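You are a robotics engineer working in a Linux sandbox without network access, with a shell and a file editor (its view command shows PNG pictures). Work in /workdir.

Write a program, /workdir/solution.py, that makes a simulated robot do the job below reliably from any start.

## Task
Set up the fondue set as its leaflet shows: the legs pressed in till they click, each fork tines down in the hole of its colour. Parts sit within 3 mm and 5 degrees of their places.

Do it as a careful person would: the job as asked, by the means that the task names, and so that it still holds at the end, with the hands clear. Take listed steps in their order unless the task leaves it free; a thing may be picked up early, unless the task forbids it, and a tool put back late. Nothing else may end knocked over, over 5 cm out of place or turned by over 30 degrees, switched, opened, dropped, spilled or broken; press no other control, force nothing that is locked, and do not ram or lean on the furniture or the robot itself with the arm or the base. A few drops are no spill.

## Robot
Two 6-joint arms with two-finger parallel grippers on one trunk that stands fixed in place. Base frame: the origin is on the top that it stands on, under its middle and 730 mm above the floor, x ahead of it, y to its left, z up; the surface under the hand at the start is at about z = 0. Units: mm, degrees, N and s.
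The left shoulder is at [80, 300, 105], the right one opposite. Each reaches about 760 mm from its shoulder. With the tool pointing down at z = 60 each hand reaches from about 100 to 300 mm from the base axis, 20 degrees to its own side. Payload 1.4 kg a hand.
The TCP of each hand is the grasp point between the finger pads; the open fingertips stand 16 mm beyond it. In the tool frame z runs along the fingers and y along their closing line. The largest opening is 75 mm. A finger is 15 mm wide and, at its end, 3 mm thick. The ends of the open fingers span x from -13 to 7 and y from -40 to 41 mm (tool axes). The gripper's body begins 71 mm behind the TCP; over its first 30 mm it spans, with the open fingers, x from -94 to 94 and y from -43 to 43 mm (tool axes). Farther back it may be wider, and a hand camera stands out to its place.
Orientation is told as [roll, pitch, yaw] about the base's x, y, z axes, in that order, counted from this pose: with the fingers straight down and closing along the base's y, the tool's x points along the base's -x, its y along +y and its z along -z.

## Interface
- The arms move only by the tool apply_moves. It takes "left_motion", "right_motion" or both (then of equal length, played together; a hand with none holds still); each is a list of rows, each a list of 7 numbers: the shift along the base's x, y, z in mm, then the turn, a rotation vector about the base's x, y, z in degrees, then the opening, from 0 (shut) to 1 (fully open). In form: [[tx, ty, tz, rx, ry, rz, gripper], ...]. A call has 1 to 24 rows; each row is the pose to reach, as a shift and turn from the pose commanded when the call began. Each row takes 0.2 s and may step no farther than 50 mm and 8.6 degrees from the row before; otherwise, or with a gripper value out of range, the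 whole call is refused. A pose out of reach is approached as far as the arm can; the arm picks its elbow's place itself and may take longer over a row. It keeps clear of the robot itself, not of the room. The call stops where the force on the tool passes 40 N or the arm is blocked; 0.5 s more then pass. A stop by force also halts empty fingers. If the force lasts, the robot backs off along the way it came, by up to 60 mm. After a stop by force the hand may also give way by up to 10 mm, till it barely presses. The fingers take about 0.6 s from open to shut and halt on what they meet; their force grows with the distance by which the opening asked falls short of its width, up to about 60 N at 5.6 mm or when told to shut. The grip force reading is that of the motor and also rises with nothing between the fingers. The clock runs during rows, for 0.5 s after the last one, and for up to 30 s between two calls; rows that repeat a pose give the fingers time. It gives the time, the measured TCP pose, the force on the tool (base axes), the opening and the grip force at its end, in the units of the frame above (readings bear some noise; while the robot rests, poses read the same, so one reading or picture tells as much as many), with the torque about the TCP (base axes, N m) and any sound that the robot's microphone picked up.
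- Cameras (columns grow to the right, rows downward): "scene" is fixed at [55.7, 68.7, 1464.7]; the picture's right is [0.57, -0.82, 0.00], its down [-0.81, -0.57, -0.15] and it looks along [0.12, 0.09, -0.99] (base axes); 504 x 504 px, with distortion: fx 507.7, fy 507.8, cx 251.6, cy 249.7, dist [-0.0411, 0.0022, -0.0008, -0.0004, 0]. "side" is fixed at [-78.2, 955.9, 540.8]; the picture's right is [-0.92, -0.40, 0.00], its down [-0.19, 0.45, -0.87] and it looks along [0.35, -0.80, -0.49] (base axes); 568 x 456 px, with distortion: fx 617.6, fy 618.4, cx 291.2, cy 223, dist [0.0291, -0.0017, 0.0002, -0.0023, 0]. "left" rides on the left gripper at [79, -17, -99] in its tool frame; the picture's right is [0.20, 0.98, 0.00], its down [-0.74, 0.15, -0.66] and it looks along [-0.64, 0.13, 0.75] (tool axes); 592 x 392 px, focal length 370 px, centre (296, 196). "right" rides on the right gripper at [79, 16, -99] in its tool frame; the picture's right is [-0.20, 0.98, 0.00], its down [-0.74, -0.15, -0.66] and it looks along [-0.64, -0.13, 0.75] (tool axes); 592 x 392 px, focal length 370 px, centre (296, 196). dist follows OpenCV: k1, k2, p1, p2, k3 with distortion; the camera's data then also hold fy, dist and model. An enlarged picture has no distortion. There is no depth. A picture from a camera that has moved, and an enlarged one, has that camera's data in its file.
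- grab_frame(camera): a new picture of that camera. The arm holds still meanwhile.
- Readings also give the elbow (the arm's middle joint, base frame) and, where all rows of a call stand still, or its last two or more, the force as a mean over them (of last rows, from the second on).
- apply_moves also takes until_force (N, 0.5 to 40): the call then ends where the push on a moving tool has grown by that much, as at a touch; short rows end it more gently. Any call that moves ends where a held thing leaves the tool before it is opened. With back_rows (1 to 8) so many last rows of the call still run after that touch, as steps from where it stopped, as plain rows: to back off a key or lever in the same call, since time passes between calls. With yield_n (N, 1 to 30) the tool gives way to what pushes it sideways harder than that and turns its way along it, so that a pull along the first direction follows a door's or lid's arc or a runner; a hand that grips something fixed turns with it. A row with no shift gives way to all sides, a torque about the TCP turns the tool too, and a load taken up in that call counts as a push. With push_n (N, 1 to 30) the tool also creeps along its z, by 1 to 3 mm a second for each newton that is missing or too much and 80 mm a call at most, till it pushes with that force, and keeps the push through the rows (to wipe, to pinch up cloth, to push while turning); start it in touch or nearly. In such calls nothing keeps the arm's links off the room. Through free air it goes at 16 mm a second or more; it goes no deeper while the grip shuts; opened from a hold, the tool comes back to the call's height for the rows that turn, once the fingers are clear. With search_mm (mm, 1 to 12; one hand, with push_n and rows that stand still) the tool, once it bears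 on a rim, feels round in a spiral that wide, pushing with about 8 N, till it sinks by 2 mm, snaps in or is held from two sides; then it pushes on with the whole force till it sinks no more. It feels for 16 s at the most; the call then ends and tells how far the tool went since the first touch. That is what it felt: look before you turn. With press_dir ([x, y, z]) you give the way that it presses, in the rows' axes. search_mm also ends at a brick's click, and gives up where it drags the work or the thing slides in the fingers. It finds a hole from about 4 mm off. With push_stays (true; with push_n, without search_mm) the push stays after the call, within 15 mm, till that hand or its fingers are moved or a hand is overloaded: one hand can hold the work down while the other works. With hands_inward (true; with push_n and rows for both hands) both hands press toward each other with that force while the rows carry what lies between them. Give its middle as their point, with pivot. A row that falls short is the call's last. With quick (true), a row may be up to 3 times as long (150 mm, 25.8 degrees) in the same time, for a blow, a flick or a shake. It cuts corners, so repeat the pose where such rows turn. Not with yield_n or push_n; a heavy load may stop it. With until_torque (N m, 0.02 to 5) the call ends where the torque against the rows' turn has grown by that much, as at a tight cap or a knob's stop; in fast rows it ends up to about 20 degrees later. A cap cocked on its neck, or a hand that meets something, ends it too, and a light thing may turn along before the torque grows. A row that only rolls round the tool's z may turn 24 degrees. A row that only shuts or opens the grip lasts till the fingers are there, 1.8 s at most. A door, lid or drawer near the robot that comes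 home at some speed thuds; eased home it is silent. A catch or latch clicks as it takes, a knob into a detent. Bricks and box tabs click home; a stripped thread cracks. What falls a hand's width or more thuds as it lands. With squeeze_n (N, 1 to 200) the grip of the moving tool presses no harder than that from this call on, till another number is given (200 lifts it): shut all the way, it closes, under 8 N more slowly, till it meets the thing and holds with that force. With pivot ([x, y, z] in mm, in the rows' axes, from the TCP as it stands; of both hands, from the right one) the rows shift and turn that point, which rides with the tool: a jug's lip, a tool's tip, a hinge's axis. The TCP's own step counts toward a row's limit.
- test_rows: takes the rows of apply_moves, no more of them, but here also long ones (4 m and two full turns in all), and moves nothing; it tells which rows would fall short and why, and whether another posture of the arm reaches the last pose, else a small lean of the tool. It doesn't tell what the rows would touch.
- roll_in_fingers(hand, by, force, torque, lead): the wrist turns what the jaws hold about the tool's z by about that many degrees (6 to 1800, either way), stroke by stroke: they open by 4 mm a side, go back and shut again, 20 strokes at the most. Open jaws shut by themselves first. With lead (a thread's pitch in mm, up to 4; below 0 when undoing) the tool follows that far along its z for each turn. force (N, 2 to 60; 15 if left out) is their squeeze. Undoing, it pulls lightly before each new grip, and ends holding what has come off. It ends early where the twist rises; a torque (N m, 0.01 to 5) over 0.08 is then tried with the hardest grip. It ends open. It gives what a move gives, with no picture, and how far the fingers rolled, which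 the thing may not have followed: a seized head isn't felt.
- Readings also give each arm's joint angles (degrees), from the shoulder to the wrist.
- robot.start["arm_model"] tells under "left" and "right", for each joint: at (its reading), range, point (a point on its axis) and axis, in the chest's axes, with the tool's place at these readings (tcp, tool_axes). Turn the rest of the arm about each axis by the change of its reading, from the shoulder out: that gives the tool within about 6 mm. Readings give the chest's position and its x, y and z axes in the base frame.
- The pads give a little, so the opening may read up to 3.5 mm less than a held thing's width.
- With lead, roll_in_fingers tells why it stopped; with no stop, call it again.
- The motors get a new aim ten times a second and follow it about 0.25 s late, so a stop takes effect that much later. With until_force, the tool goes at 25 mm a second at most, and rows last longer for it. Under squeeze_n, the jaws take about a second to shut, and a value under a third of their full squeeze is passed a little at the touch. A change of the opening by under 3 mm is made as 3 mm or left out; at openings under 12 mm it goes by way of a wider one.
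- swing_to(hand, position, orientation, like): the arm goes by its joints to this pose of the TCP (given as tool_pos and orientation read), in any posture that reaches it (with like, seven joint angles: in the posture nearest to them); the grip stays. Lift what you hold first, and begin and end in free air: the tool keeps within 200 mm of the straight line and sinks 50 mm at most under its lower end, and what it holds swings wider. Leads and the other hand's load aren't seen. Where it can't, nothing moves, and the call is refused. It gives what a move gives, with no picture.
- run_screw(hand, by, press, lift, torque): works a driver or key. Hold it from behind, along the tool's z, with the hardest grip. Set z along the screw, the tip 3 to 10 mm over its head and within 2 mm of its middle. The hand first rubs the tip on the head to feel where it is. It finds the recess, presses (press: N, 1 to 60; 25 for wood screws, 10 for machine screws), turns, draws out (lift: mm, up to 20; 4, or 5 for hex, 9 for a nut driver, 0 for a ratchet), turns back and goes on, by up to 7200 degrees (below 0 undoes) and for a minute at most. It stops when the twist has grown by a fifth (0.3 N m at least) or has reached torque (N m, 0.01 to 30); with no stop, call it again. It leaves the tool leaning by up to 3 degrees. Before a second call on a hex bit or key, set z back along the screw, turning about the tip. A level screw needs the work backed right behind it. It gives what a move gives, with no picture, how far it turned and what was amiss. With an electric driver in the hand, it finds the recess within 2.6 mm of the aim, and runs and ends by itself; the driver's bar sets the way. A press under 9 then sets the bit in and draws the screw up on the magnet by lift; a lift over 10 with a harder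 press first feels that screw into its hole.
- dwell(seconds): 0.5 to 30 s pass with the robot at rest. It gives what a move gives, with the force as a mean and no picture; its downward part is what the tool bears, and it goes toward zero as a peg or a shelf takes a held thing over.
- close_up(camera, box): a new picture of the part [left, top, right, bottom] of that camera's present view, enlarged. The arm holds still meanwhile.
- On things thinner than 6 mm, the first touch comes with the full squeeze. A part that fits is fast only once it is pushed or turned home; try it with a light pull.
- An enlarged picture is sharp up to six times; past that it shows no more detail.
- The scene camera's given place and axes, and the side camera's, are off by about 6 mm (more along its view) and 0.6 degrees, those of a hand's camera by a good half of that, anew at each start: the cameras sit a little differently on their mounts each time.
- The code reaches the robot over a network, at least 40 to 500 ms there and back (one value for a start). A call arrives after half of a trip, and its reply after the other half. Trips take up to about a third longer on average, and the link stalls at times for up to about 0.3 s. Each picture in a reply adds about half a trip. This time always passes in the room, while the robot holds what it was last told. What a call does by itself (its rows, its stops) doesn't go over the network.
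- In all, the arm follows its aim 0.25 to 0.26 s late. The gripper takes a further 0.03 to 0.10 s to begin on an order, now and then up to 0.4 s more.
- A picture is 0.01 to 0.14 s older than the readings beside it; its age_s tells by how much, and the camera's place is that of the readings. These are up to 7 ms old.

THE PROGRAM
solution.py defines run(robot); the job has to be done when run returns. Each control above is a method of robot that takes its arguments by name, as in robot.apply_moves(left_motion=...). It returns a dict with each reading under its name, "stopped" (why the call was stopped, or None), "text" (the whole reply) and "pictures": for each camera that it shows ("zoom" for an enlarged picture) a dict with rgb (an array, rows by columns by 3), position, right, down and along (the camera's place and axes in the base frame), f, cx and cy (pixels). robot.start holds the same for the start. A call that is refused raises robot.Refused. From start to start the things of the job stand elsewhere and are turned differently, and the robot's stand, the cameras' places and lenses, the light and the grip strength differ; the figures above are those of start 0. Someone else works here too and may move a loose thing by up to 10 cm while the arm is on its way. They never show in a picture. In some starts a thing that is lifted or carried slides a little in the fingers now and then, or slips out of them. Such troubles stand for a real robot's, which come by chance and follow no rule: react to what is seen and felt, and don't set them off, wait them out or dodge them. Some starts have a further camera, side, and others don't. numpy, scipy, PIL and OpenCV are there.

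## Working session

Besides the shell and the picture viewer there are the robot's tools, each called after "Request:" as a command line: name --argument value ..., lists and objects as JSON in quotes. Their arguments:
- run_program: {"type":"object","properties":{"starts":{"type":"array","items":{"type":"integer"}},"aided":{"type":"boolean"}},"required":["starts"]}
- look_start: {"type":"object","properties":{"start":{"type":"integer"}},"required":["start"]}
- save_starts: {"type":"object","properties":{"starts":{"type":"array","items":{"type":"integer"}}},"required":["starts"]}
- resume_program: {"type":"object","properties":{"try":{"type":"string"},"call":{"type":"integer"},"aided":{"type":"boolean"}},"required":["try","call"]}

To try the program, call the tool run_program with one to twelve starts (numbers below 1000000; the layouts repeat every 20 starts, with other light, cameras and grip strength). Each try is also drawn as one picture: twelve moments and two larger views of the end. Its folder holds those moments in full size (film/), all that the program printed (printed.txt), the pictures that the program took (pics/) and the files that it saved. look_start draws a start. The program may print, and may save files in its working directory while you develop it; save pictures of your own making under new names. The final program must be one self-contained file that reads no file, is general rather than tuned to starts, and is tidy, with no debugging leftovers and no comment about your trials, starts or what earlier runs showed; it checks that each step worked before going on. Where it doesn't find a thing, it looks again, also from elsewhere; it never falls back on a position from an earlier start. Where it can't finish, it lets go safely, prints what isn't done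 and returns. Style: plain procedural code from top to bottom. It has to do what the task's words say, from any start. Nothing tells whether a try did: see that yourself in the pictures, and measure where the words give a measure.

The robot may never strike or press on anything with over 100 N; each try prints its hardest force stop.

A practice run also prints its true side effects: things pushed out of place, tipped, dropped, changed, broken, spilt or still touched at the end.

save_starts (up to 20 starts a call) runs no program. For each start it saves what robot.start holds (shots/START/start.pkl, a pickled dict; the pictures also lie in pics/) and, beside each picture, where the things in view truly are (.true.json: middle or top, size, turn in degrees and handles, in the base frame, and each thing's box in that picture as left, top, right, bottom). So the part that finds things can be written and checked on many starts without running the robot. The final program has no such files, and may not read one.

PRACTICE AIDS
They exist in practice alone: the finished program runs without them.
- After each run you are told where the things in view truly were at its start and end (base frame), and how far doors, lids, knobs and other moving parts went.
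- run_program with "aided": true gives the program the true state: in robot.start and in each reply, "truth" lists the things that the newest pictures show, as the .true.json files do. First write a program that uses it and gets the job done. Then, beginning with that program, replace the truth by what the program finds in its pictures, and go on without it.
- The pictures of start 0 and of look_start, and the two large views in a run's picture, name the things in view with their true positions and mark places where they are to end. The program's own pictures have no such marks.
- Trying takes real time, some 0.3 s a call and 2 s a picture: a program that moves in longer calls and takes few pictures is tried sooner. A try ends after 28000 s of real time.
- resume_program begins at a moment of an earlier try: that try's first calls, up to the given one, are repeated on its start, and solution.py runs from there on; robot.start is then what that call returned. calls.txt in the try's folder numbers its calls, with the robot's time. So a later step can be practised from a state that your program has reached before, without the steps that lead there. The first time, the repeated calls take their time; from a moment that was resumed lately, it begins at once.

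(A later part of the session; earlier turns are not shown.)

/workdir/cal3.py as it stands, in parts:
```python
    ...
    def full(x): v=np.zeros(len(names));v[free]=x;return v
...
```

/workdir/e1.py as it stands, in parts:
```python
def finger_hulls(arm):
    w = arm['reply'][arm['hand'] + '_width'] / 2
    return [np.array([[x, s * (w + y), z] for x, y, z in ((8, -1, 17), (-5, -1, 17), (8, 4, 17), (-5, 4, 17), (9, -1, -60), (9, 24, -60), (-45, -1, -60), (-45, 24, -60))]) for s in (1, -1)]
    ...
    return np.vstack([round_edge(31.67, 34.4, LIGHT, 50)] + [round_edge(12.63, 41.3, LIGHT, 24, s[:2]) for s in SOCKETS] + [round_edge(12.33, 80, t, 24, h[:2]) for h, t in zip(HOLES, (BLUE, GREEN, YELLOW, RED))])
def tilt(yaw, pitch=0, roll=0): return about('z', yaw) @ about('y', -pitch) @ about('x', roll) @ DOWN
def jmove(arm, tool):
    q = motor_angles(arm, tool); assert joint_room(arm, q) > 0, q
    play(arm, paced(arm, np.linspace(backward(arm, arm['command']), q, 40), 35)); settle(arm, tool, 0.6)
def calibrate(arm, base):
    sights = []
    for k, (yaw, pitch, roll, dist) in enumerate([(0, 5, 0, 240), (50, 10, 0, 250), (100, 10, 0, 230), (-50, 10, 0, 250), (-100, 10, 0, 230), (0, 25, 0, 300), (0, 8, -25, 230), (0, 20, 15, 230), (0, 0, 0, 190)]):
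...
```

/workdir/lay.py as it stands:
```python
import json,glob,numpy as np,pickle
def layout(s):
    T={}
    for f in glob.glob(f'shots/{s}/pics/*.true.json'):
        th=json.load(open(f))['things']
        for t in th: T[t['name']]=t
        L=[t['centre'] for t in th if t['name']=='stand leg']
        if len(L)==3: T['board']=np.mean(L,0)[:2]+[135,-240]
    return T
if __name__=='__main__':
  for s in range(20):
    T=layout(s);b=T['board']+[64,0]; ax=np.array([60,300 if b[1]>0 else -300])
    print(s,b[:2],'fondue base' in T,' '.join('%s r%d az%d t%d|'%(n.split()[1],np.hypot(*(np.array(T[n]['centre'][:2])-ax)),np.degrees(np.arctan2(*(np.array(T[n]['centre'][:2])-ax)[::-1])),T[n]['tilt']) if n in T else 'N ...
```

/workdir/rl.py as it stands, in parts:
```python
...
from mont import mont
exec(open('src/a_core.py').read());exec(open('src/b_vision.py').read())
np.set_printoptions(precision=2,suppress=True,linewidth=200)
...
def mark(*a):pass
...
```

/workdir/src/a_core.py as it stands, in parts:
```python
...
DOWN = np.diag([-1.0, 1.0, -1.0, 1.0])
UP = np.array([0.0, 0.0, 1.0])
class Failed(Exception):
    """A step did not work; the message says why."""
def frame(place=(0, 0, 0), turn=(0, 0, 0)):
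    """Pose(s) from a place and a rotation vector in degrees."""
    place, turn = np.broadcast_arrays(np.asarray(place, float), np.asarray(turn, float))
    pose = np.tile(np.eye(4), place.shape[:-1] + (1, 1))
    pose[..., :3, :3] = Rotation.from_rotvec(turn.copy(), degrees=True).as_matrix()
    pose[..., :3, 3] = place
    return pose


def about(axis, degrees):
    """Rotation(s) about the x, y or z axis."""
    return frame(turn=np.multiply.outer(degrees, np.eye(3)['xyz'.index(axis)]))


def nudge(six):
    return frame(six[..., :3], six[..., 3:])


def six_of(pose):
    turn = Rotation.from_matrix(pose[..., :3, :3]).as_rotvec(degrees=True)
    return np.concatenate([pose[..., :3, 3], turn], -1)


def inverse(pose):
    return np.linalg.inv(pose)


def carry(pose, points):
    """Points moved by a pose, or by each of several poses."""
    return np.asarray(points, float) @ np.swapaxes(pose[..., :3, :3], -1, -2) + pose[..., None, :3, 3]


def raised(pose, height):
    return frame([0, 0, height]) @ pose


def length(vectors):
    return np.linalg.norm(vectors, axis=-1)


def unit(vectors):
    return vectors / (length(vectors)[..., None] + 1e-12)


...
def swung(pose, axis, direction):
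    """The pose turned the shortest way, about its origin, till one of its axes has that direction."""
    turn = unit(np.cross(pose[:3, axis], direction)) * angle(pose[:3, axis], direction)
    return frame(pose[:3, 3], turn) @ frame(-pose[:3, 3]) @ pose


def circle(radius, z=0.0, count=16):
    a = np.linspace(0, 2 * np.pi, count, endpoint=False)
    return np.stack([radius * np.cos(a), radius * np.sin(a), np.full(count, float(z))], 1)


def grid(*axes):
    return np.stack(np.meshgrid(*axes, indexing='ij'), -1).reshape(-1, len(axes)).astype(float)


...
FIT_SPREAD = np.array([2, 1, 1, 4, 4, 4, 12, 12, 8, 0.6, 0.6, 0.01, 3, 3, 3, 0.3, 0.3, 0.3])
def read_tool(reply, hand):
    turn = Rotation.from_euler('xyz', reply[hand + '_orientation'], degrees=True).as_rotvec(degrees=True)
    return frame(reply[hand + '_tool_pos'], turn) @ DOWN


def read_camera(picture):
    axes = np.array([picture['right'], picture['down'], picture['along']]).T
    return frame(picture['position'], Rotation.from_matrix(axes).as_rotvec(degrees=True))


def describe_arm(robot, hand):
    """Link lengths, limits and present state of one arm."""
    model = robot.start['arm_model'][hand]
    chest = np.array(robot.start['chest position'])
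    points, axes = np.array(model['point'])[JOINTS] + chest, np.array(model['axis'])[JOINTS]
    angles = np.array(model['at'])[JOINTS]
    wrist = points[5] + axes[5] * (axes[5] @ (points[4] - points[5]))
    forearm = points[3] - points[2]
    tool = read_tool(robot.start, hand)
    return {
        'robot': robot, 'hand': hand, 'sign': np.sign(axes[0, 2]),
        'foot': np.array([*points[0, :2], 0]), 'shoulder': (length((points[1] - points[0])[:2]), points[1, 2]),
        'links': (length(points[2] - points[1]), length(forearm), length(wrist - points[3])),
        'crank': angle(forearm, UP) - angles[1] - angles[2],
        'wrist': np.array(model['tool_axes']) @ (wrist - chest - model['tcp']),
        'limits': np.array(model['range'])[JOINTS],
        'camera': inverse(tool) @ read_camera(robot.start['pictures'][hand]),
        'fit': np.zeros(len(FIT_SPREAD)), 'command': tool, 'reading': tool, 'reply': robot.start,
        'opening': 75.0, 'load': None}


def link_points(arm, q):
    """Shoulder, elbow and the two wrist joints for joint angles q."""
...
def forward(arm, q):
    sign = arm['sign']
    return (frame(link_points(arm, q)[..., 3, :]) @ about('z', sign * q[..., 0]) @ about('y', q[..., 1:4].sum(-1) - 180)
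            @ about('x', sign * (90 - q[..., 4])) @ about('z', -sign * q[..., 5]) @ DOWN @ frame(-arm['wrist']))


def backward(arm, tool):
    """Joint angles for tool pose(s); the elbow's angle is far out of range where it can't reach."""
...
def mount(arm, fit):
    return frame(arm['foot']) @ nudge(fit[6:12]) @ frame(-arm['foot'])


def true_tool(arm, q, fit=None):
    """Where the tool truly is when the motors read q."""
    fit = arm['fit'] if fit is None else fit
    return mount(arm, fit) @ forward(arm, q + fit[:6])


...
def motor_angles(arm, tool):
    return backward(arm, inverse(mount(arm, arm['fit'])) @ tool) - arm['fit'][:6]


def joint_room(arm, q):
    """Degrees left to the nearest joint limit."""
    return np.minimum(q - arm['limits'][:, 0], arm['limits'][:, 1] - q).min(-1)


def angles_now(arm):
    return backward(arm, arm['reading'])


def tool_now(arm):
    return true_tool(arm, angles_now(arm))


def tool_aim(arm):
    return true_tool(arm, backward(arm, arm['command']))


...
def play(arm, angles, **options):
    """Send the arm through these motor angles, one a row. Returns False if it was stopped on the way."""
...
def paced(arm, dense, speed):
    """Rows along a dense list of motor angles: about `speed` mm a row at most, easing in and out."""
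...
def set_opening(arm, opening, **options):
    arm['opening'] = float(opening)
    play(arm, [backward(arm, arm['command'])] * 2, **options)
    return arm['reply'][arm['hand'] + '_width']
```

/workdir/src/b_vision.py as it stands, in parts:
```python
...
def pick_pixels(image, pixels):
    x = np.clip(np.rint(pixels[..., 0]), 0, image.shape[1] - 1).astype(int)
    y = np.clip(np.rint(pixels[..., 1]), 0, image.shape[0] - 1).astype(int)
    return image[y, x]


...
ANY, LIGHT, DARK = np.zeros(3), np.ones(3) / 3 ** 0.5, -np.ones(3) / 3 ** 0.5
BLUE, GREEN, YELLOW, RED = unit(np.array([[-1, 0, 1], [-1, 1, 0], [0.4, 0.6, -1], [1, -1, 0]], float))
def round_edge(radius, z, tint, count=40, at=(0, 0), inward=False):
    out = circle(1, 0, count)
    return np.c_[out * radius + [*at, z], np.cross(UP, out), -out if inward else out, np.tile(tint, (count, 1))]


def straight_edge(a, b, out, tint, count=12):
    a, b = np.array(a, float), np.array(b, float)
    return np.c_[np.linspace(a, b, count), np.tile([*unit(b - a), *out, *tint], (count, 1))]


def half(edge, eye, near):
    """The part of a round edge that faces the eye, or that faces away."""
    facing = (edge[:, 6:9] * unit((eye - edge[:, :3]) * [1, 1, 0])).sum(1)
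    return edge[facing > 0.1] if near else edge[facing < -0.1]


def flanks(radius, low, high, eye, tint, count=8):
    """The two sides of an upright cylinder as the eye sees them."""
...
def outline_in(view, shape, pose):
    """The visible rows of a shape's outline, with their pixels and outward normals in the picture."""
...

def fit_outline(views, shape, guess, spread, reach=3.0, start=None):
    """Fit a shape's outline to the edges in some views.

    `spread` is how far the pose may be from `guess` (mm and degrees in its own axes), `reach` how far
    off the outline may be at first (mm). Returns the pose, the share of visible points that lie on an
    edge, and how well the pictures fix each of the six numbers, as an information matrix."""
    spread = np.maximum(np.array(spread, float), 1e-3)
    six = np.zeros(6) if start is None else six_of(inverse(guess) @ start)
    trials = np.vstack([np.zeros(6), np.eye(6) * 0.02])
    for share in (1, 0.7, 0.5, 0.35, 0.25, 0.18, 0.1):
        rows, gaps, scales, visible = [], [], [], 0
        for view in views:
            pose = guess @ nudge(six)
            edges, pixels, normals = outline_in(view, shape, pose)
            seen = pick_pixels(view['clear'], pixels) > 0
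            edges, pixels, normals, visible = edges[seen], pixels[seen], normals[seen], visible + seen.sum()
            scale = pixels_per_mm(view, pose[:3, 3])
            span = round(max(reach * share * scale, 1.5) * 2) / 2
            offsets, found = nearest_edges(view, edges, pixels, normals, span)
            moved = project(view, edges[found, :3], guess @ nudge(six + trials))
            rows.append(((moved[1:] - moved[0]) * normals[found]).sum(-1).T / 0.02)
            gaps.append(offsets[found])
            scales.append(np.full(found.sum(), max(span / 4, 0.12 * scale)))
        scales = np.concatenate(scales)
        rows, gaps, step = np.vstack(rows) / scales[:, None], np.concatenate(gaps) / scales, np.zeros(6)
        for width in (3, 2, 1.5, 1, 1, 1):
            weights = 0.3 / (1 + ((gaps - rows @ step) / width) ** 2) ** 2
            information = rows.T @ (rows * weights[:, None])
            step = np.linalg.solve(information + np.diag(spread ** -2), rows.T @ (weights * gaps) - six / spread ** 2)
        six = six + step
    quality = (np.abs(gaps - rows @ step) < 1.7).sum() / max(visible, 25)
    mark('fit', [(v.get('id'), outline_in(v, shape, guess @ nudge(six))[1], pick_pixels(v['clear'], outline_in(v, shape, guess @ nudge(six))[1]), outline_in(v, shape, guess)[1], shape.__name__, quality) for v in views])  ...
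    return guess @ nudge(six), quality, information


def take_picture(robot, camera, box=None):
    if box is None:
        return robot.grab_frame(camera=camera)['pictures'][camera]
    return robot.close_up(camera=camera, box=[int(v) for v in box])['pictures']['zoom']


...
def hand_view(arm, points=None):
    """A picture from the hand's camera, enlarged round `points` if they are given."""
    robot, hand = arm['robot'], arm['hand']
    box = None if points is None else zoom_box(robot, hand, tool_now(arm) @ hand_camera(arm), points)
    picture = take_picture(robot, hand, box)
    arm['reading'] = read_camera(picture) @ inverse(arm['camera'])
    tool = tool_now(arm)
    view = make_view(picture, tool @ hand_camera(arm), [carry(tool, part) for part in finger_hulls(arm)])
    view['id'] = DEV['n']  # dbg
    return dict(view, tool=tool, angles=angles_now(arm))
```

View /workdir/v/a.png

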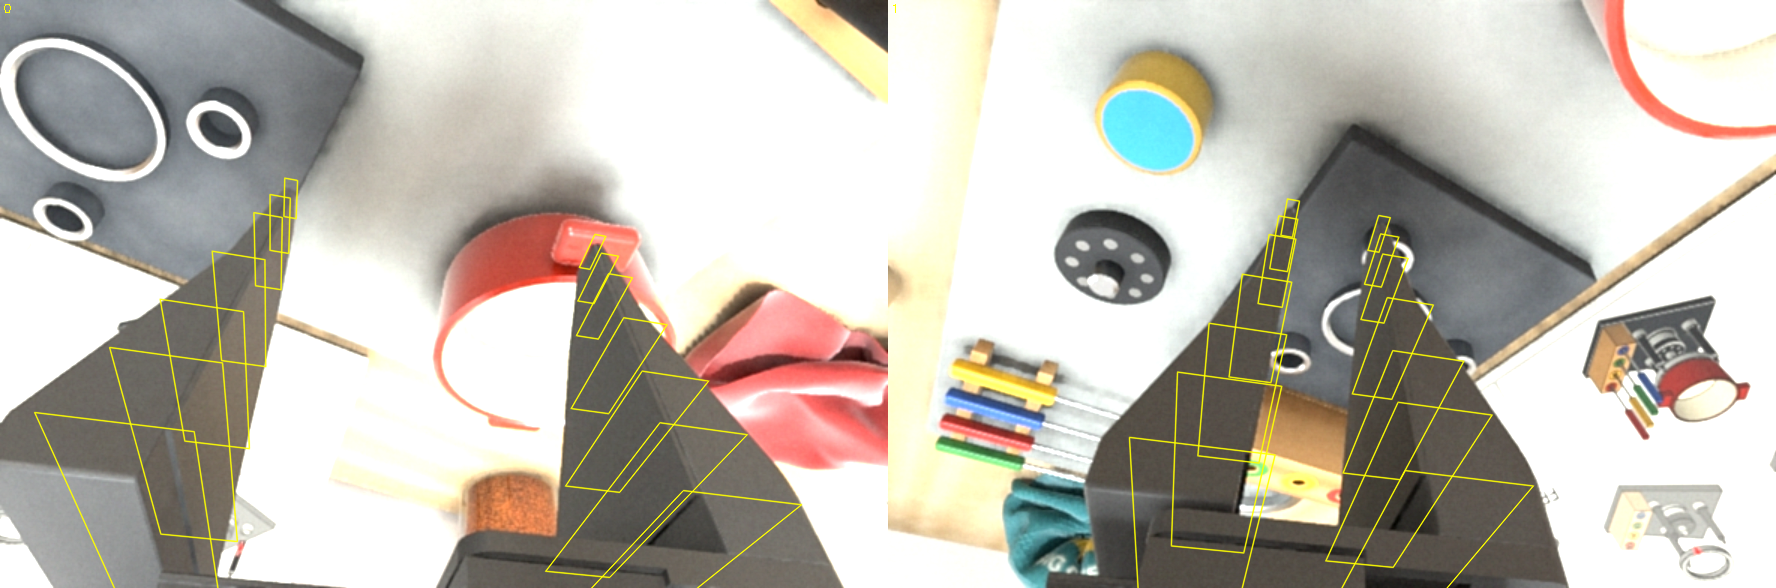

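```bash
cd /workdir && python3 - <<'E'
s=open('src/a_core.py').read()
s=s.replace('''def nudge(six):''','''def tilt(yaw, pitch=0, roll=0):
    """The tool pointing down, leant forward by `pitch` and turned by `yaw`."""
    return about('z', yaw) @ about('y', -np.asarray(pitch)) @ about('x', roll) @ DOWN


def nudge(six):''')
s=s.replace("""        'camera': inverse(tool) @ read_camera(robot.start['pictures'][hand]),
        'fit': np.zeros(len(FIT_SPREAD)), 'command': tool, 'reading': tool, 'reply': robot.start,
        'opening': 75.0, 'load': None}""","""        'camera': camera, 'fit': np.zeros(len(FIT_SPREAD)), 'sights': [],
        'command': tool, 'reading': tool, 'reply': robot.start, 'opening': 75.0, 'holds': None, 'held': None}""")
s=s.replace("""    tool = read_tool(robot.start, hand)
    return {""","""    tool = read_tool(robot.start, hand)
    camera = inverse(tool) @ read_camera(robot.start['pictures'][hand])
    camera[:3, 3] = [79, 16.4 * np.sign(camera[1, 3]), -100.3]
    return {""")
s=s.replace("Rotation.from_rotvec(turn.copy(), degrees=True).as_matrix()","Rotation.from_rotvec(turn.reshape(-1, 3) * np.pi / 180).as_matrix().reshape(turn.shape + (3,))")
open('src/a_core.py','w').write(s)

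s=open('src/b_vision.py').read()
s=s.replace('''def fit_outline(views, shape, guess, spread, reach=3.0, start=None):
    """Fit a shape's outline to the edges in some views.

    `spread` is how far the pose may be from `guess` (mm and degrees in its own axes), `reach` how far
    off the outline may be at first (mm). Returns the pose, the share of visible points that lie on an
    edge, and how well the pictures fix each of the six numbers, as an information matrix."""
    spread = np.maximum(np.array(spread, float), 1e-3)
    six = np.zeros(6) if start is None else six_of(inverse(guess) @ start)
''','''def fit_outline(views, shape, guess, spread, reach=3.0, axes=None, start=None):
    """Fit a shape's outline to the edges in some views.

    `spread` is how far the pose may be from `guess` (mm and degrees in `axes`, else in its own), `reach`
    how far off the outline may be at `start` (mm). Returns the pose, the share of visible points that
    lie on an edge, and how well the pictures fix each of the six numbers, as an information matrix."""
    spread, axes = np.maximum(np.array(spread, float), 1e-3), guess if axes is None else axes
    rest = inverse(axes) @ guess
    six = np.zeros(6) if start is None else six_of(inverse(axes) @ start @ inverse(rest))
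''')
s=s.replace("pose = guess @ nudge(six)\n","pose = axes @ nudge(six) @ rest\n").replace("guess @ nudge(six + trials))","axes @ nudge(six + trials) @ rest)")
i=s.index("    mark('fit'");j=s.index("def take_picture")
s=s[:i]+'''    pose = axes @ nudge(six) @ rest
    mark('fit', [(v.get('id'), outline_in(v, shape, pose)[1], pick_pixels(v['clear'], outline_in(v, shape, pose)[1]), outline_in(v, shape, guess)[1], shape.__name__, quality, v['pose'], pose) for v in views])  # dbg
    return pose, quality, information


'''+s[j:]
s=s.replace("for part in finger_hulls(arm)])","for part in hand_hulls(width_now(arm))])")
open('src/b_vision.py','w').write(s)
s=open('src/a_core.py').read()
s=s.replace('''def tool_aim(arm):''','''def width_now(arm):
    return arm['reply'][arm['hand'] + '_width']


def tool_aim(arm):''').replace("return arm['reply'][arm['hand'] + '_width']\n\n\n# ----","XX")
s=s.rstrip('\n')
assert s.endswith("return arm['reply'][arm['hand'] + '_width']")
s=s[:-len("return arm['reply'][arm['hand'] + '_width']")]+"return width_now(arm)\n"
open('src/a_core.py','w').write(s)
E
cat > src/c_parts.py <<'E'


# ------------------------------------------------------------------ the set's parts
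# Each part's frame has its origin in the middle of its foot and z up, as it stands in the finished set.
# The base's frame has its origin on the table, under the middle of the burner's seat.

BOARD_TOP = 10.0
SOCKETS = circle(58, 41.3, 3)
HOLES = {'red': 54, 'yellow': 18, 'green': -18, 'blue': -54}
HOLE_ROW, BLOCK_TOP = -117.0, 80.0
TINTS = {'red': RED, 'yellow': YELLOW, 'green': GREEN, 'blue': BLUE}
FINGERTIP = np.array([1.5, 0, 16])


def solid(low, high, radius=0.0, half=(0, 0), at=(0, 0), hollow=-1e4, lean=0):
    """An upright cylinder, tube or box."""
    return frame([*at, 0], [0, lean, 0]), np.array(half, float), radius, hollow, low, high


def base_shape(eye):
    return np.vstack([round_edge(31.67, 34.4, LIGHT, 50)] + [round_edge(12.63, 41.3, LIGHT, 24, s[:2]) for s in SOCKETS]
                     + [round_edge(12.33, BLOCK_TOP, TINTS[c], 24, (x, HOLE_ROW)) for c, x in HOLES.items()])


def can_shape(radius, low, high, eye, tint):
    """The silhouette of an upright cylinder seen from above."""
    top = round_edge(radius, high, tint)
    if length(eye[:2]) < radius * 1.5:
        return top
    return np.vstack([half(top, eye, False), half(round_edge(radius, low, tint), eye, True),
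                      flanks(radius, low + 2, high - 2, eye, tint, 4)])


def cup_shape(eye):
    return np.vstack([can_shape(26, 0, 28, eye, ANY), half(round_edge(26, 28, ANY), eye, True), round_edge(23, 28, ANY)])


def tin_shape(eye):
    return np.vstack([can_shape(21.5, 0, 30, eye, ANY), round_edge(18.5, 30, BLUE)])


def lid_shape(eye):
    dots = [round_edge(3.3, 15.5, LIGHT, 8, spot[:2]) for spot in circle(20, 0, 8)]
    return np.vstack([can_shape(30, 0, 15.5, eye, DARK), half(round_edge(8, 29, ANY, 16), eye, False), *dots])


def leg_shape(eye):
    return np.vstack([flanks(8, 3, 81, eye, DARK, 20), half(round_edge(8, 0, DARK, 20), eye, True),
                      half(round_edge(8, 83.5, DARK, 20), eye, False), flanks(3.5, 86, 93, eye, DARK, 3)])


def ring_shape(eye):
    return np.vstack([round_edge(54, 12, ANY, 60), round_edge(44, 12, ANY, 60),
                      half(round_edge(54, 0, ANY, 60), eye, True), half(round_edge(44, 0, ANY, 60), eye, False)])


def pot_shape(eye):
    rim = round_edge(58.5, 62.5, RED, 60)
    handles = [straight_edge([x * 17, y * 60, 55], [x * 17, y * 77, 55], [x, 0, 0], RED, 5) for x in (-1, 1) for y in (-1, 1)]
    handles += [straight_edge([-14, y * 79, 55], [14, y * 79, 55], [0, y, 0], RED, 8) for y in (-1, 1)]
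    return np.vstack([round_edge(54, 62.5, RED, 60, inward=True), half(rim[np.abs(rim[:, 0]) > 20], eye, False), *handles])


def fork_shape(colour):
    def shape(eye):
        corners = grid([-5, 5], [-6.5, 6.5], [0])
        sight = unit(eye * [1, 1, 0])
        across = np.cross(UP, sight)
        rows = []
        for side in (-1, 1):
            corner = corners[np.argmax(corners @ across * side)]
            rows += [straight_edge(corner + UP * 116, corner + UP * 175, across * side, TINTS[colour], 14),
                     straight_edge(across * side * 1.5 + UP * 25, across * side * 1.5 + UP * 108, across * side, ANY, 12)]
        for z, out in ((113, -UP), (178, UP)):
            middle = UP * z + sight * 5 * np.sign((z - eye[2]) * out[2])
            rows.append(straight_edge(middle - across * 4, middle + across * 4, out, TINTS[colour], 5))
        return np.vstack(rows)
    return shape


def grasps(tip, pitches, yaws=(0,), cost=0.0):
    """Tool poses in a part's frame with the fingertips at `tip`, turned about its axis, each with a cost."""
    return [(about('z', yaw) @ frame(tip) @ tilt(0, pitch) @ frame(-FINGERTIP), cost + abs(pitch - pitches[0]) / 100)
            for yaw in yaws for pitch in pitches]


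ROUND, TWO_WAYS = about('z', np.arange(0, 360, 10)), about('z', [0, 180])
LEANS = (5, 10, 15, 20, 25, 30, 0, -5, -10, -15, -20)
# width: across the grip; opening: to get round it; rise: straight up from where it lies; entry: straight down into place
KINDS = {
    'cup': dict(shape=cup_shape, solids=[solid(0, 28, 26)], spins=ROUND, grasps=grasps([0, 0, 11], LEANS),
                width=52, opening=70, rise=45, entry=9),
    'tin': dict(shape=tin_shape, solids=[solid(0, 30, 21.5)], spins=ROUND, grasps=grasps([0, 0, 22], LEANS),
                width=43, opening=60, rise=45, entry=27),
    'lid': dict(shape=lid_shape, solids=[solid(0, 15.5, 30), solid(15, 30, 8)], spins=ROUND,
                grasps=grasps([0, 0, 18.5], LEANS), width=16, opening=34, rise=45, entry=12),
    'leg': dict(shape=leg_shape, solids=[solid(0, 83.5, 8), solid(83, 95, 3.5)], spins=ROUND,
                grasps=grasps([0, 0, 60], LEANS), width=16, opening=34, rise=55, entry=16),
    'ring': dict(shape=ring_shape, solids=[solid(0, 12, 54, hollow=44)], spins=ROUND,
                 grasps=sum((grasps([0, y, 2 + pitch / 12], [pitch], cost=pitch / 150) for y in (-49, 49)
                             for pitch in range(10, 55, 5)), []), width=10, opening=28, rise=45, entry=13),
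    'pot': dict(shape=pot_shape, solids=[solid(0, 62.5, 58.5, hollow=53), solid(48, 58, half=(17, 11), at=(0, 68)),
                                         solid(48, 58, half=(17, 11), at=(0, -68))], spins=TWO_WAYS,
                grasps=sum((grasps([0, y, 39], (15, 20, 25, 30, 35, 10, 5, 0), (-90, -70, -55, -45, -35, 35, 45, 55, 70, 90))
                            for y in (-55.5, 55.5)), []), width=4.5, opening=24, rise=50, entry=12)}
for _colour in HOLES:
    KINDS[_colour + ' fork'] = dict(
        shape=fork_shape(_colour), solids=[solid(0, 113, 2), solid(113, 178, half=(5, 6.5))], spins=TWO_WAYS,
        grasps=(grasps([9, 0, 138], (65, 70, 60, 55, 50, 75, 90)) + grasps([-9, 0, 138], (-90, -100, -110, -80), cost=0.2)
                + grasps([0.5, 0, 140], (65, 70, 60, 55, 75), cost=0.1) + grasps([-2, 0, 138], (-90, -100, -110), cost=0.2)),
        width=13, opening=28, rise=45, entry=50)

# The leaflet's steps in order: the part's kind and its place in the base's frame.
STEPS = {'cup': ('cup', [0, 0, 27]), 'tin': ('tin', [0, 0, 30]), 'lid': ('lid', [0, 0, 50]),
         **{f'leg {k + 1}': ('leg', [*SOCKETS[k, :2], 27]) for k in range(3)},
         'ring': ('ring', [0, 0, 110.5]), 'pot': ('pot', [0, 0, 114]),
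         **{f'{colour} fork': (f'{colour} fork', [x, HOLE_ROW, 32]) for colour, x in HOLES.items()}}
PARTS = {name: dict(KINDS[kind], kind=kind, goal=frame(place)) for name, (kind, place) in STEPS.items()}

BASE_SOLIDS = [solid(0, 27, half=(80, 115), at=(4, -22)), solid(0, BLOCK_TOP, half=(72, 16), at=(0, HOLE_ROW)),
               solid(0, 34.4, 31.7), *(solid(0, 41.3, 12.7, at=s[:2]) for s in SOCKETS)]
BOARD_MIDDLE, BOARD_HALF = np.array([-60, -22]), np.array([163, 330])
# Round the base: its work board, the leaflet that leans behind it, and room for other things beside and behind them.
SURROUNDINGS = [solid(-50, BOARD_TOP, half=BOARD_HALF, at=BOARD_MIDDLE),
                solid(-20, 345, half=(40, 235), at=(165, -30), lean=36), solid(0, 190, half=(150, 900), at=(320, 0)),
                solid(0, 115, half=(250, 200), at=(0, 565)), solid(0, 115, half=(250, 200), at=(0, -600))]
E
cat > src/d_plan.py <<'E'


# ------------------------------------------------------------------ keeping clear

# A finger's cross-sections: tool z, least and greatest tool x, thickness.
FINGER = np.array([[-70, -94, 8, 27], [-55, -94, 8, 27], [-30, -35, 8, 17], [0, -13, 7, 6.5], [16, -4, 7, 3]])


def hand_hulls(width):
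    """The fingers and the gripper's plate as convex sets of points in the tool's frame, a little enlarged."""
    finger = np.vstack([grid([low - 1, high + 1], [width / 2 - 0.7, width / 2 + thick + 1], [z + 0.7])
                        for z, low, high, thick in FINGER[1:]])
    return [finger, finger * [1, -1, 1], grid([-94, 22], [-70, 70], [-70, -80])]


def hand_balls(arm, opening):
    """The hand as balls in the tool's frame: x, y, z, radius."""
    balls = []
    for z in (16, 8, 0, -10, -20, -30, -42, -55, -70):
        low, high, thick = (np.interp(z, FINGER[:, 0], FINGER[:, k]) for k in (1, 2, 3))
        sides = np.outer([-1, 1], [opening / 2, opening / 2 + thick]).ravel()
        balls.append(grid(np.linspace(low, high, int((high - low) / 18) + 2), sides, [z], [0]))
    lens = arm['camera'][:3, 3]
    return np.vstack([*balls, grid([-84, -50, -20, 10], [-33, 0, 33], [-80], [11]), grid([-44], [0], [-105, -135], [35]),
                      np.linspace([*lens + [7, 0, -8], 18], [0, 0, -135, 10], 5)])


def put_at(pose, solids):
    return [(pose @ own, *rest) for own, *rest in solids]


def solid_hulls(solids):
    """Solids as convex sets of points; a tube comes in pieces."""
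    hulls = []
    for pose, size, radius, hollow, low, high in solids:
        heights = np.linspace(low, high, int((high - low) / 30) + 2)
        if hollow > 0:
            rings = np.stack([circle(r, z, 18) for r in (hollow, radius + 0.5) for z in (low, high)], 1)
            hulls += list(carry(pose, np.concatenate([rings, np.roll(rings, 1, 0)], 1)))
        elif radius:
            hulls.append(carry(pose, np.vstack([circle(radius * 1.03, z, 12 if radius > 5 else 5) for z in heights])))
        else:
            hulls.append(carry(pose, grid([-size[0], size[0]], [-size[1], size[1]], heights)))
    return hulls


def gaps_to(solids, points, far=80.0):
    """The distance of each point from the nearest solid, up to `far`."""
    flat = points.reshape(-1, 3).astype(np.float32)
    least = np.full(len(flat), far, np.float32)
    for pose, size, radius, hollow, low, high in solids:
        x, y, z = np.float32(pose[:3, :3].T) @ (flat - np.float32(pose[:3, 3])).T
        x, y, up = np.abs(x) - size[0], np.abs(y) - size[1], np.maximum(z - high, low - z)
        near = np.flatnonzero((np.maximum(x, y) < least + radius) & (up < least))
        x, y, up = x[near], y[near], up[near]
        out = np.hypot(np.maximum(x, 0), np.maximum(y, 0)) + np.minimum(np.maximum(x, y), 0)
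        side = np.maximum(out - radius, hollow - out)
        least[near] = np.minimum(least[near], np.where(np.minimum(side, up) > 0, np.hypot(side, up), np.maximum(side, up)))
    return least.reshape(points.shape[:-1])


def rod(a, b, radius):
    return swung(frame(a), 2, b - a), np.zeros(2), radius, -1e4, -radius / 2, length(b - a) + radius / 2


def arm_solids(arm):
    """The whole arm where it stands now, with what it holds."""
    tool, joints = tool_now(arm), carry(mount(arm, arm['fit']), link_points(arm, angles_now(arm)))
    hand = [solid(-170, -70, 40, at=(-44, 0)), solid(-90, -30, half=(57, arm['opening'] / 2 + 28), at=(-37, 0)),
            solid(-30, 16, half=(22, arm['opening'] / 2 + 15), at=(-13, 0)),
            solid(-140, -88, half=(55, 18), at=(50, arm['camera'][1, 3]))]
    held = put_at(tool @ arm['held'], PARTS[arm['holds']]['solids']) if arm['holds'] else []
    return [rod(a, b, 42) for a, b in zip(joints, joints[1:])] + put_at(tool, hand) + held


def obstacles(job, arm, without=None):
    """Everything that this arm has to keep clear of."""
    solids = [solid(-50, 0, half=(2000, 2000)), solid(0, 75, 48), solid(0, 900, 28)]
    solids += put_at(job['board'], SURROUNDINGS) + put_at(job['base'], BASE_SOLIDS) + job['stands']
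    for other in job['arms']:
        solids += put_at(mount(other, other['fit']) @ frame(other['foot']), [solid(0, 135, 42), solid(0, 6, half=(36, 100))])
        solids += [] if other is arm else arm_solids(other)
    for name, pose in job['things'].items():
        solids += [] if name == without else put_at(pose, PARTS[name]['solids'])
    return solids


def arm_gaps(arm, q, solids, balls):
    """For motor angles q: the gaps between the solids or the upper arm and each of the hand's balls, then the links'."""
    joints = carry(mount(arm, arm['fit']), link_points(arm, q))
    hand = carry(true_tool(arm, q), balls[:, :3])
    links = np.einsum('pj,njk->npk', [[0, 1, 0, 0], [0, .7, .3, 0], [0, .35, .65, 0], [0, 0, 1, 0], [0, 0, 0, 1]], joints)
    upper, rest = joints[:, 1:2] - joints[:, :1], hand - joints[:, :1]
    share = np.clip((rest * upper).sum(-1) / (upper ** 2).sum(-1), 0, 1)
    own = length(rest - share[..., None] * upper) - 38
    return np.c_[np.minimum(gaps_to(solids, hand), own) - balls[:, 3], gaps_to(solids, links, 120.0) - 42]


def merit(arm, tools, solids, opening, rise):
    """How well the hand can stand at each pose and up to `rise` above it: about 1 is good, under 0 impossible."""
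    shape, tools = tools.shape[:-2], tools.reshape(-1, 4, 4)
    q = np.stack([motor_angles(arm, raised(tools, height)) for height in (0, rise / 3, rise)])
    value = np.minimum((joint_room(arm, q).min(0) - 1) / 5, 1)
    balls, able = hand_balls(arm, opening), np.flatnonzero(value > 0)
    wanted = np.r_[np.minimum(1.5 + length(balls[:, :3] - FINGERTIP - balls[:, :3] * [0, 1, 0]) / 10, 10), [15] * 5]
    for level in q:
        if len(able):
            room = (arm_gaps(arm, level[able], solids, balls) / wanted).min(1)
            value[able] = np.minimum(value[able], (room - 0.25) / 0.75)
            able = able[value[able] > 0]
    awkward = (np.abs(q[0, :, 5]) / 400 + np.abs(q[0, :, 4] - 90) / 400)
    return np.where(value > 0, value * (1 - awkward), -1).reshape(shape)


def route(job, arm, goal):
    """Motor angles, closely spaced, along the clearest of some ways from the present command to `goal`."""
    start, solids = backward(arm, arm['command']), obstacles(job, arm)
    balls = hand_balls(arm, arm['opening'])
    balls = balls[(balls[:, 3] > 0) | (np.arange(len(balls)) % 3 == 0) | (balls[:, 2] > 10)]
    if arm['holds']:
        load = carry(arm['held'], np.vstack(solid_hulls(PARTS[arm['holds']]['solids'])))[::2]
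        balls = np.vstack([balls, np.c_[load, np.zeros(len(load))]])
    ends = arm_gaps(arm, np.array([start, goal]), solids, balls).min(1)
    best = None
    for up, inward, early in [(0, 0, 0.3), *grid([40, 80, 130, 200], [0, 70, -50], [0.15, 0])]:
        tools = forward(arm, np.array([start + (goal - start) * early, goal - (goal - start) * early]))
        shifts = UP * up - inward * unit((tools[:, :3, 3] - arm['foot']) * [1, 1, 0])
        corners = backward(arm, frame(shifts) @ tools)
        if corners[:, 2].min() < 0:
            continue
        corners = np.vstack([start, np.clip(corners, arm['limits'][:, 0] + 1, arm['limits'][:, 1] - 1), goal])
        dense = np.vstack([np.linspace(a, b, count, endpoint=False)
                           for a, b, count in zip(corners, corners[1:], (9, 24, 9))] + [goal])
        way = np.r_[0, np.cumsum(length(np.diff(forward(arm, dense)[:, :3, 3], axis=0)))]
        gaps = arm_gaps(arm, dense, solids, balls).min(1)
        wanted = np.minimum(np.minimum(ends[0] + way / 3, ends[1] + (way[-1] - way) / 3), 28)
        short = max((wanted - gaps).max(), 0)
        cost = way[-1] + 25 * short + 1e4 * (gaps < np.minimum(wanted - 2, 6)).any()
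        if best is None or cost < best[0]:
            best = cost, dense
        if short < 3 and cost == best[0]:
            break
    note('route', best and best[0], 'ends', ends, 'tried', up, inward, early)  # dbg
    if best is None or best[0] > 1e4:
        raise Failed('there is no free way for the arm')
    return best[1]


def travel(job, arm, tool, speed=35.0):
    goal = motor_angles(arm, tool)
    if joint_room(arm, goal) < 0:
        raise Failed('a pose is out of reach')
    if not play(arm, paced(arm, route(job, arm, goal), speed)):
        raise Failed('the arm was stopped on its way')


def grasp_merits(job, arm, name, pose, placing, chosen=slice(None)):
    """Tool poses and their merits, by spin and grasp, for taking the part at `pose` or for leaving it there."""
    part = PARTS[name]
    tools = pose @ part['spins'][:, None] @ np.array([tool for tool, _ in part['grasps']])[chosen]
    solids = obstacles(job, arm, name)
    if placing:
        return tools, merit(arm, tools, solids, part['width'] + 8, part['entry'] + 20)
    return tools, merit(arm, tools, solids + put_at(pose, part['solids']), part['opening'], part['rise'])
E
cat > t2.py <<'E'
import sys,time,pickle
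for f in ('a_core','b_vision','c_parts','d_plan'): exec(open(f'src/{f}.py').read())
from lay import layout
np.set_printoptions(precision=2,suppress=True,linewidth=200)
def note(*a):pass
class Rb:pass
def true_job(s):
    r=Rb();r.start=pickle.load(open(f'shots/{s}/start.pkl','rb'));T=layout(s);b=T['board']
    arms=[describe_arm(r,h) for h in (('left','right') if b[1]>0 else ('right','left'))]
    for a in arms: a['command']=a['reading']=forward(a,np.array([100*np.sign(a['foot'][1]),0,85,80,90,0.]))
    base=frame([b[0]+60,b[1]+22,0]);th={}
    for k,n in dict(cup='burner cup',tin='fuel tin',lid='burner lid',ring='pot ring',pot='fondue pot').items():
        t=T[n];th[k]=frame([*t['centre'][:2],t['foot_top_z'][0]],[0,0,t['yaw']+90])
    for k in range(3): th[f'leg {k+1}']=frame([b[0]-135,b[1]+190+50*k,12])
    for k,c in enumerate(('yellow','blue','red','green')): th[c+' fork']=frame([b[0]-59+89,b[1]-175-42*k,27],[0,-90,0])
    return dict(robot=r,arms=arms,base=base,board=base,things=th,stands=[solid(0,32,half=(16,70),at=(b[0]-135,b[1]+240))])
if __name__=='__main__':
  for s in map(int,sys.argv[1:]):
    job=true_job(s);arm=job['arms'][0];out=[];t0=time.time()
    for n,p in PARTS.items():
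        goal=job['base']@p['goal']
        _,A=grasp_merits(job,arm,n,job['things'][n],False);_,B=grasp_merits(job,arm,n,goal,True)
        a,b=A.max(0),B.max(0);c=np.array([c for _,c in p['grasps']]);v=np.where(np.minimum(a,b)>0,np.minimum(a,b)+0.3*(a+b)-c,-9);g=v.argmax()
        out.append('%s %s'%(n[:5],'g%d %.1f/%.1f'%(g,a[g],b[g]) if v[g]>-9 else '**(%.1f/%.1f)'%(a.max(),b.max())))
        job['things'][n]=goal
    print(s,'%.0fs'%(time.time()-t0),'|'.join(out))
E
python3 t2.py $(seq 0 19)
```

```text
0 2s cup g0 0.9/1.0|tin **(1.0/-1.0)|lid g0 1.0/1.0|leg 1 g1 1.0/1.0|leg 2 g0 1.0/1.0|leg 3 g0 1.0/1.0|ring g9 0.9/1.0|pot g120 1.0/0.9|red f g0 0.7/0.9|yello g0 0.7/0.9|green g0 0.7/0.9|blue  g0 0.7/0.8
1 1s cup g0 1.0/1.0|tin **(0.9/-1.0)|lid g6 0.9/0.8|leg 1 g2 1.0/1.0|leg 2 g2 1.0/1.0|leg 3 g3 1.0/1.0|ring g0 0.9/0.9|pot g58 0.8/0.9|red f **(0.9/1.0)|yello **(1.0/1.0)|green g4 0.6/1.0|blue  **(1.0/1.0)
2 2s cup g0 1.0/1.0|tin **(1.0/-1.0)|lid g0 1.0/1.0|leg 1 g1 1.0/1.0|leg 2 g0 1.0/1.0|leg 3 g0 1.0/1.0|ring g9 0.9/1.0|pot g24 0.9/0.9|red f g0 0.7/0.9|yello g0 0.7/0.9|green g0 0.7/0.8|blue  g0 0.7/0.8
3 2s cup g0 1.0/1.0|tin **(1.0/-1.0)|lid g0 1.0/1.0|leg 1 g1 1.0/1.0|leg 2 g0 1.0/1.0|leg 3 g0 1.0/1.0|ring g9 0.9/1.0|pot g128 0.9/0.9|red f g0 0.7/0.9|yello g0 0.7/0.9|green g0 0.7/0.9|blue  g0 0.7/0.9
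4 2s cup g0 1.0/1.0|tin **(1.0/-1.0)|lid g0 1.0/1.0|leg 1 g1 1.0/1.0|leg 2 g0 1.0/1.0|leg 3 g0 1.0/1.0|ring g9 0.9/1.0|pot g128 0.9/0.9|red f g0 0.7/0.9|yello g0 0.7/0.9|green g0 0.7/0.9|blue  g0 0.7/0.9
5 2s cup g0 1.0/1.0|tin **(1.0/-1.0)|lid g0 0.9/1.0|leg 1 g1 1.0/1.0|leg 2 g0 1.0/1.0|leg 3 g0 1.0/1.0|ring g9 0.9/1.0|pot g32 0.9/0.9|red f g0 0.7/0.9|yello g0 0.7/0.9|green g0 0.7/0.9|blue  g0 0.7/0.9
6 2s cup g0 1.0/1.0|tin **(1.0/-1.0)|lid g0 1.0/1.0|leg 1 g2 1.0/1.0|leg 2 g0 1.0/1.0|leg 3 g0 1.0/1.0|ring g1 0.8/1.0|pot g32 0.9/0.9|red f g0 0.7/0.9|yello g0 0.7/0.9|green g0 0.7/0.9|blue  g0 0.7/0.9
7 2s cup g0 1.0/1.0|tin **(1.0/-1.0)|lid g0 1.0/1.0|leg 1 g2 1.0/1.0|leg 2 g0 1.0/1.0|leg 3 g0 1.0/1.0|ring g11 0.8/1.0|pot g17 0.9/0.9|red f g0 0.7/0.9|yello g0 0.7/0.9|green g0 0.7/0.8|blue  g0 0.7/0.8
8 2s cup g0 1.0/1.0|tin **(1.0/-1.0)|lid g0 1.0/1.0|leg 1 g2 1.0/1.0|leg 2 g0 1.0/1.0|leg 3 g0 1.0/1.0|ring g1 0.8/1.0|pot g32 1.0/0.9|red f g0 0.7/0.9|yello g0 0.7/0.9|green g0 0.7/0.9|blue  g0 0.7/0.9
9 2s cup g0 1.0/1.0|tin **(1.0/-1.0)|lid g0 1.0/1.0|leg 1 g1 1.0/1.0|leg 2 g0 1.0/1.0|leg 3 g0 1.0/1.0|ring g9 0.9/1.0|pot g32 0.9/0.9|red f g0 0.7/0.9|yello g0 0.7/0.9|green g0 0.7/0.9|blue  g0 0.7/0.9
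10 2s cup g0 0.9/1.0|tin **(1.0/-1.0)|lid g0 1.0/1.0|leg 1 g1 1.0/1.0|leg 2 g0 1.0/1.0|leg 3 g0 1.0/1.0|ring g9 0.9/1.0|pot g32 1.0/0.9|red f g0 0.7/0.9|yello g0 0.7/0.9|green g0 0.7/0.9|blue  g0 0.7/0.9
11 1s cup g0 1.0/1.0|tin **(1.0/-1.0)|lid g0 1.0/1.0|leg 1 g2 1.0/1.0|leg 2 g2 1.0/1.0|leg 3 g3 1.0/1.0|ring g9 0.8/0.9|pot g121 0.8/1.0|red f **(0.9/1.0)|yello **(1.0/1.0)|green g4 0.6/1.0|blue  **(1.0/1.0)
12 2s cup g0 1.0/1.0|tin **(1.0/-1.0)|lid g0 1.0/1.0|leg 1 g1 1.0/1.0|leg 2 g0 1.0/1.0|leg 3 g0 1.0/1.0|ring g9 0.9/1.0|pot g32 0.9/0.9|red f g0 0.7/0.9|yello g0 0.7/0.9|green g0 0.7/0.9|blue  g0 0.7/0.9
13 1s cup g0 1.0/1.0|tin **(1.0/-1.0)|lid g0 1.0/1.0|leg 1 g2 1.0/1.0|leg 2 g0 1.0/1.0|leg 3 g0 1.0/1.0|ring g1 0.8/1.0|pot g121 0.9/0.9|red f g0 0.7/0.9|yello g0 0.7/0.9|green g0 0.7/0.9|blue  g0 0.7/0.9
14 2s cup g0 1.0/1.0|tin **(1.0/-1.0)|lid g0 1.0/1.0|leg 1 g2 1.0/1.0|leg 2 g0 1.0/1.0|leg 3 g0 1.0/1.0|ring g11 0.8/1.0|pot g17 0.9/0.9|red f g0 0.7/0.9|yello g0 0.7/0.9|green g0 0.7/0.8|blue  g0 0.7/0.8
15 2s cup g6 1.0/1.0|tin **(1.0/-1.0)|lid g0 0.9/1.0|leg 1 g1 1.0/1.0|leg 2 g0 1.0/1.0|leg 3 g0 1.0/1.0|ring g9 0.9/1.0|pot g32 0.9/0.9|red f g0 0.7/0.9|yello g0 0.7/0.9|green g0 0.7/0.9|blue  g0 0.7/0.9
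16 2s cup g0 1.0/1.0|tin **(1.0/-1.0)|lid g0 1.0/1.0|leg 1 g2 1.0/1.0|leg 2 g0 1.0/1.0|leg 3 g0 1.0/1.0|ring g0 0.9/1.0|pot g120 1.0/0.9|red f g0 0.7/0.9|yello g3 0.6/0.9|green g0 0.7/0.9|blue  g0 0.6/0.9
17 2s cup g0 1.0/1.0|tin **(1.0/-1.0)|lid g0 1.0/1.0|leg 1 g2 1.0/1.0|leg 2 g0 1.0/1.0|leg 3 g0 1.0/1.0|ring g1 0.8/1.0|pot g32 0.9/0.9|red f g0 0.7/0.9|yello g0 0.7/0.9|green g0 0.7/0.9|blue  g0 0.7/0.9
18 2s cup g0 1.0/1.0|tin **(1.0/-1.0)|lid g0 1.0/1.0|leg 1 g2 1.0/1.0|leg 2 g0 1.0/1.0|leg 3 g0 1.0/1.0|ring g1 0.8/1.0|pot g32 0.9/0.9|red f g0 0.7/0.9|yello g0 0.7/0.9|green g0 0.7/0.9|blue  g0 0.7/0.9
19 2s cup g0 1.0/1.0|tin **(1.0/-1.0)|lid g0 1.0/1.0|leg 1 g2 1.0/1.0|leg 2 g0 1.0/1.0|leg 3 g0 1.0/1.0|ring g14 0.8/1.0|pot g121 1.0/0.9|red f g0 0.7/0.9|yello g0 0.7/0.9|green g0 0.7/0.8|blue  g0 0.7/0.8
```

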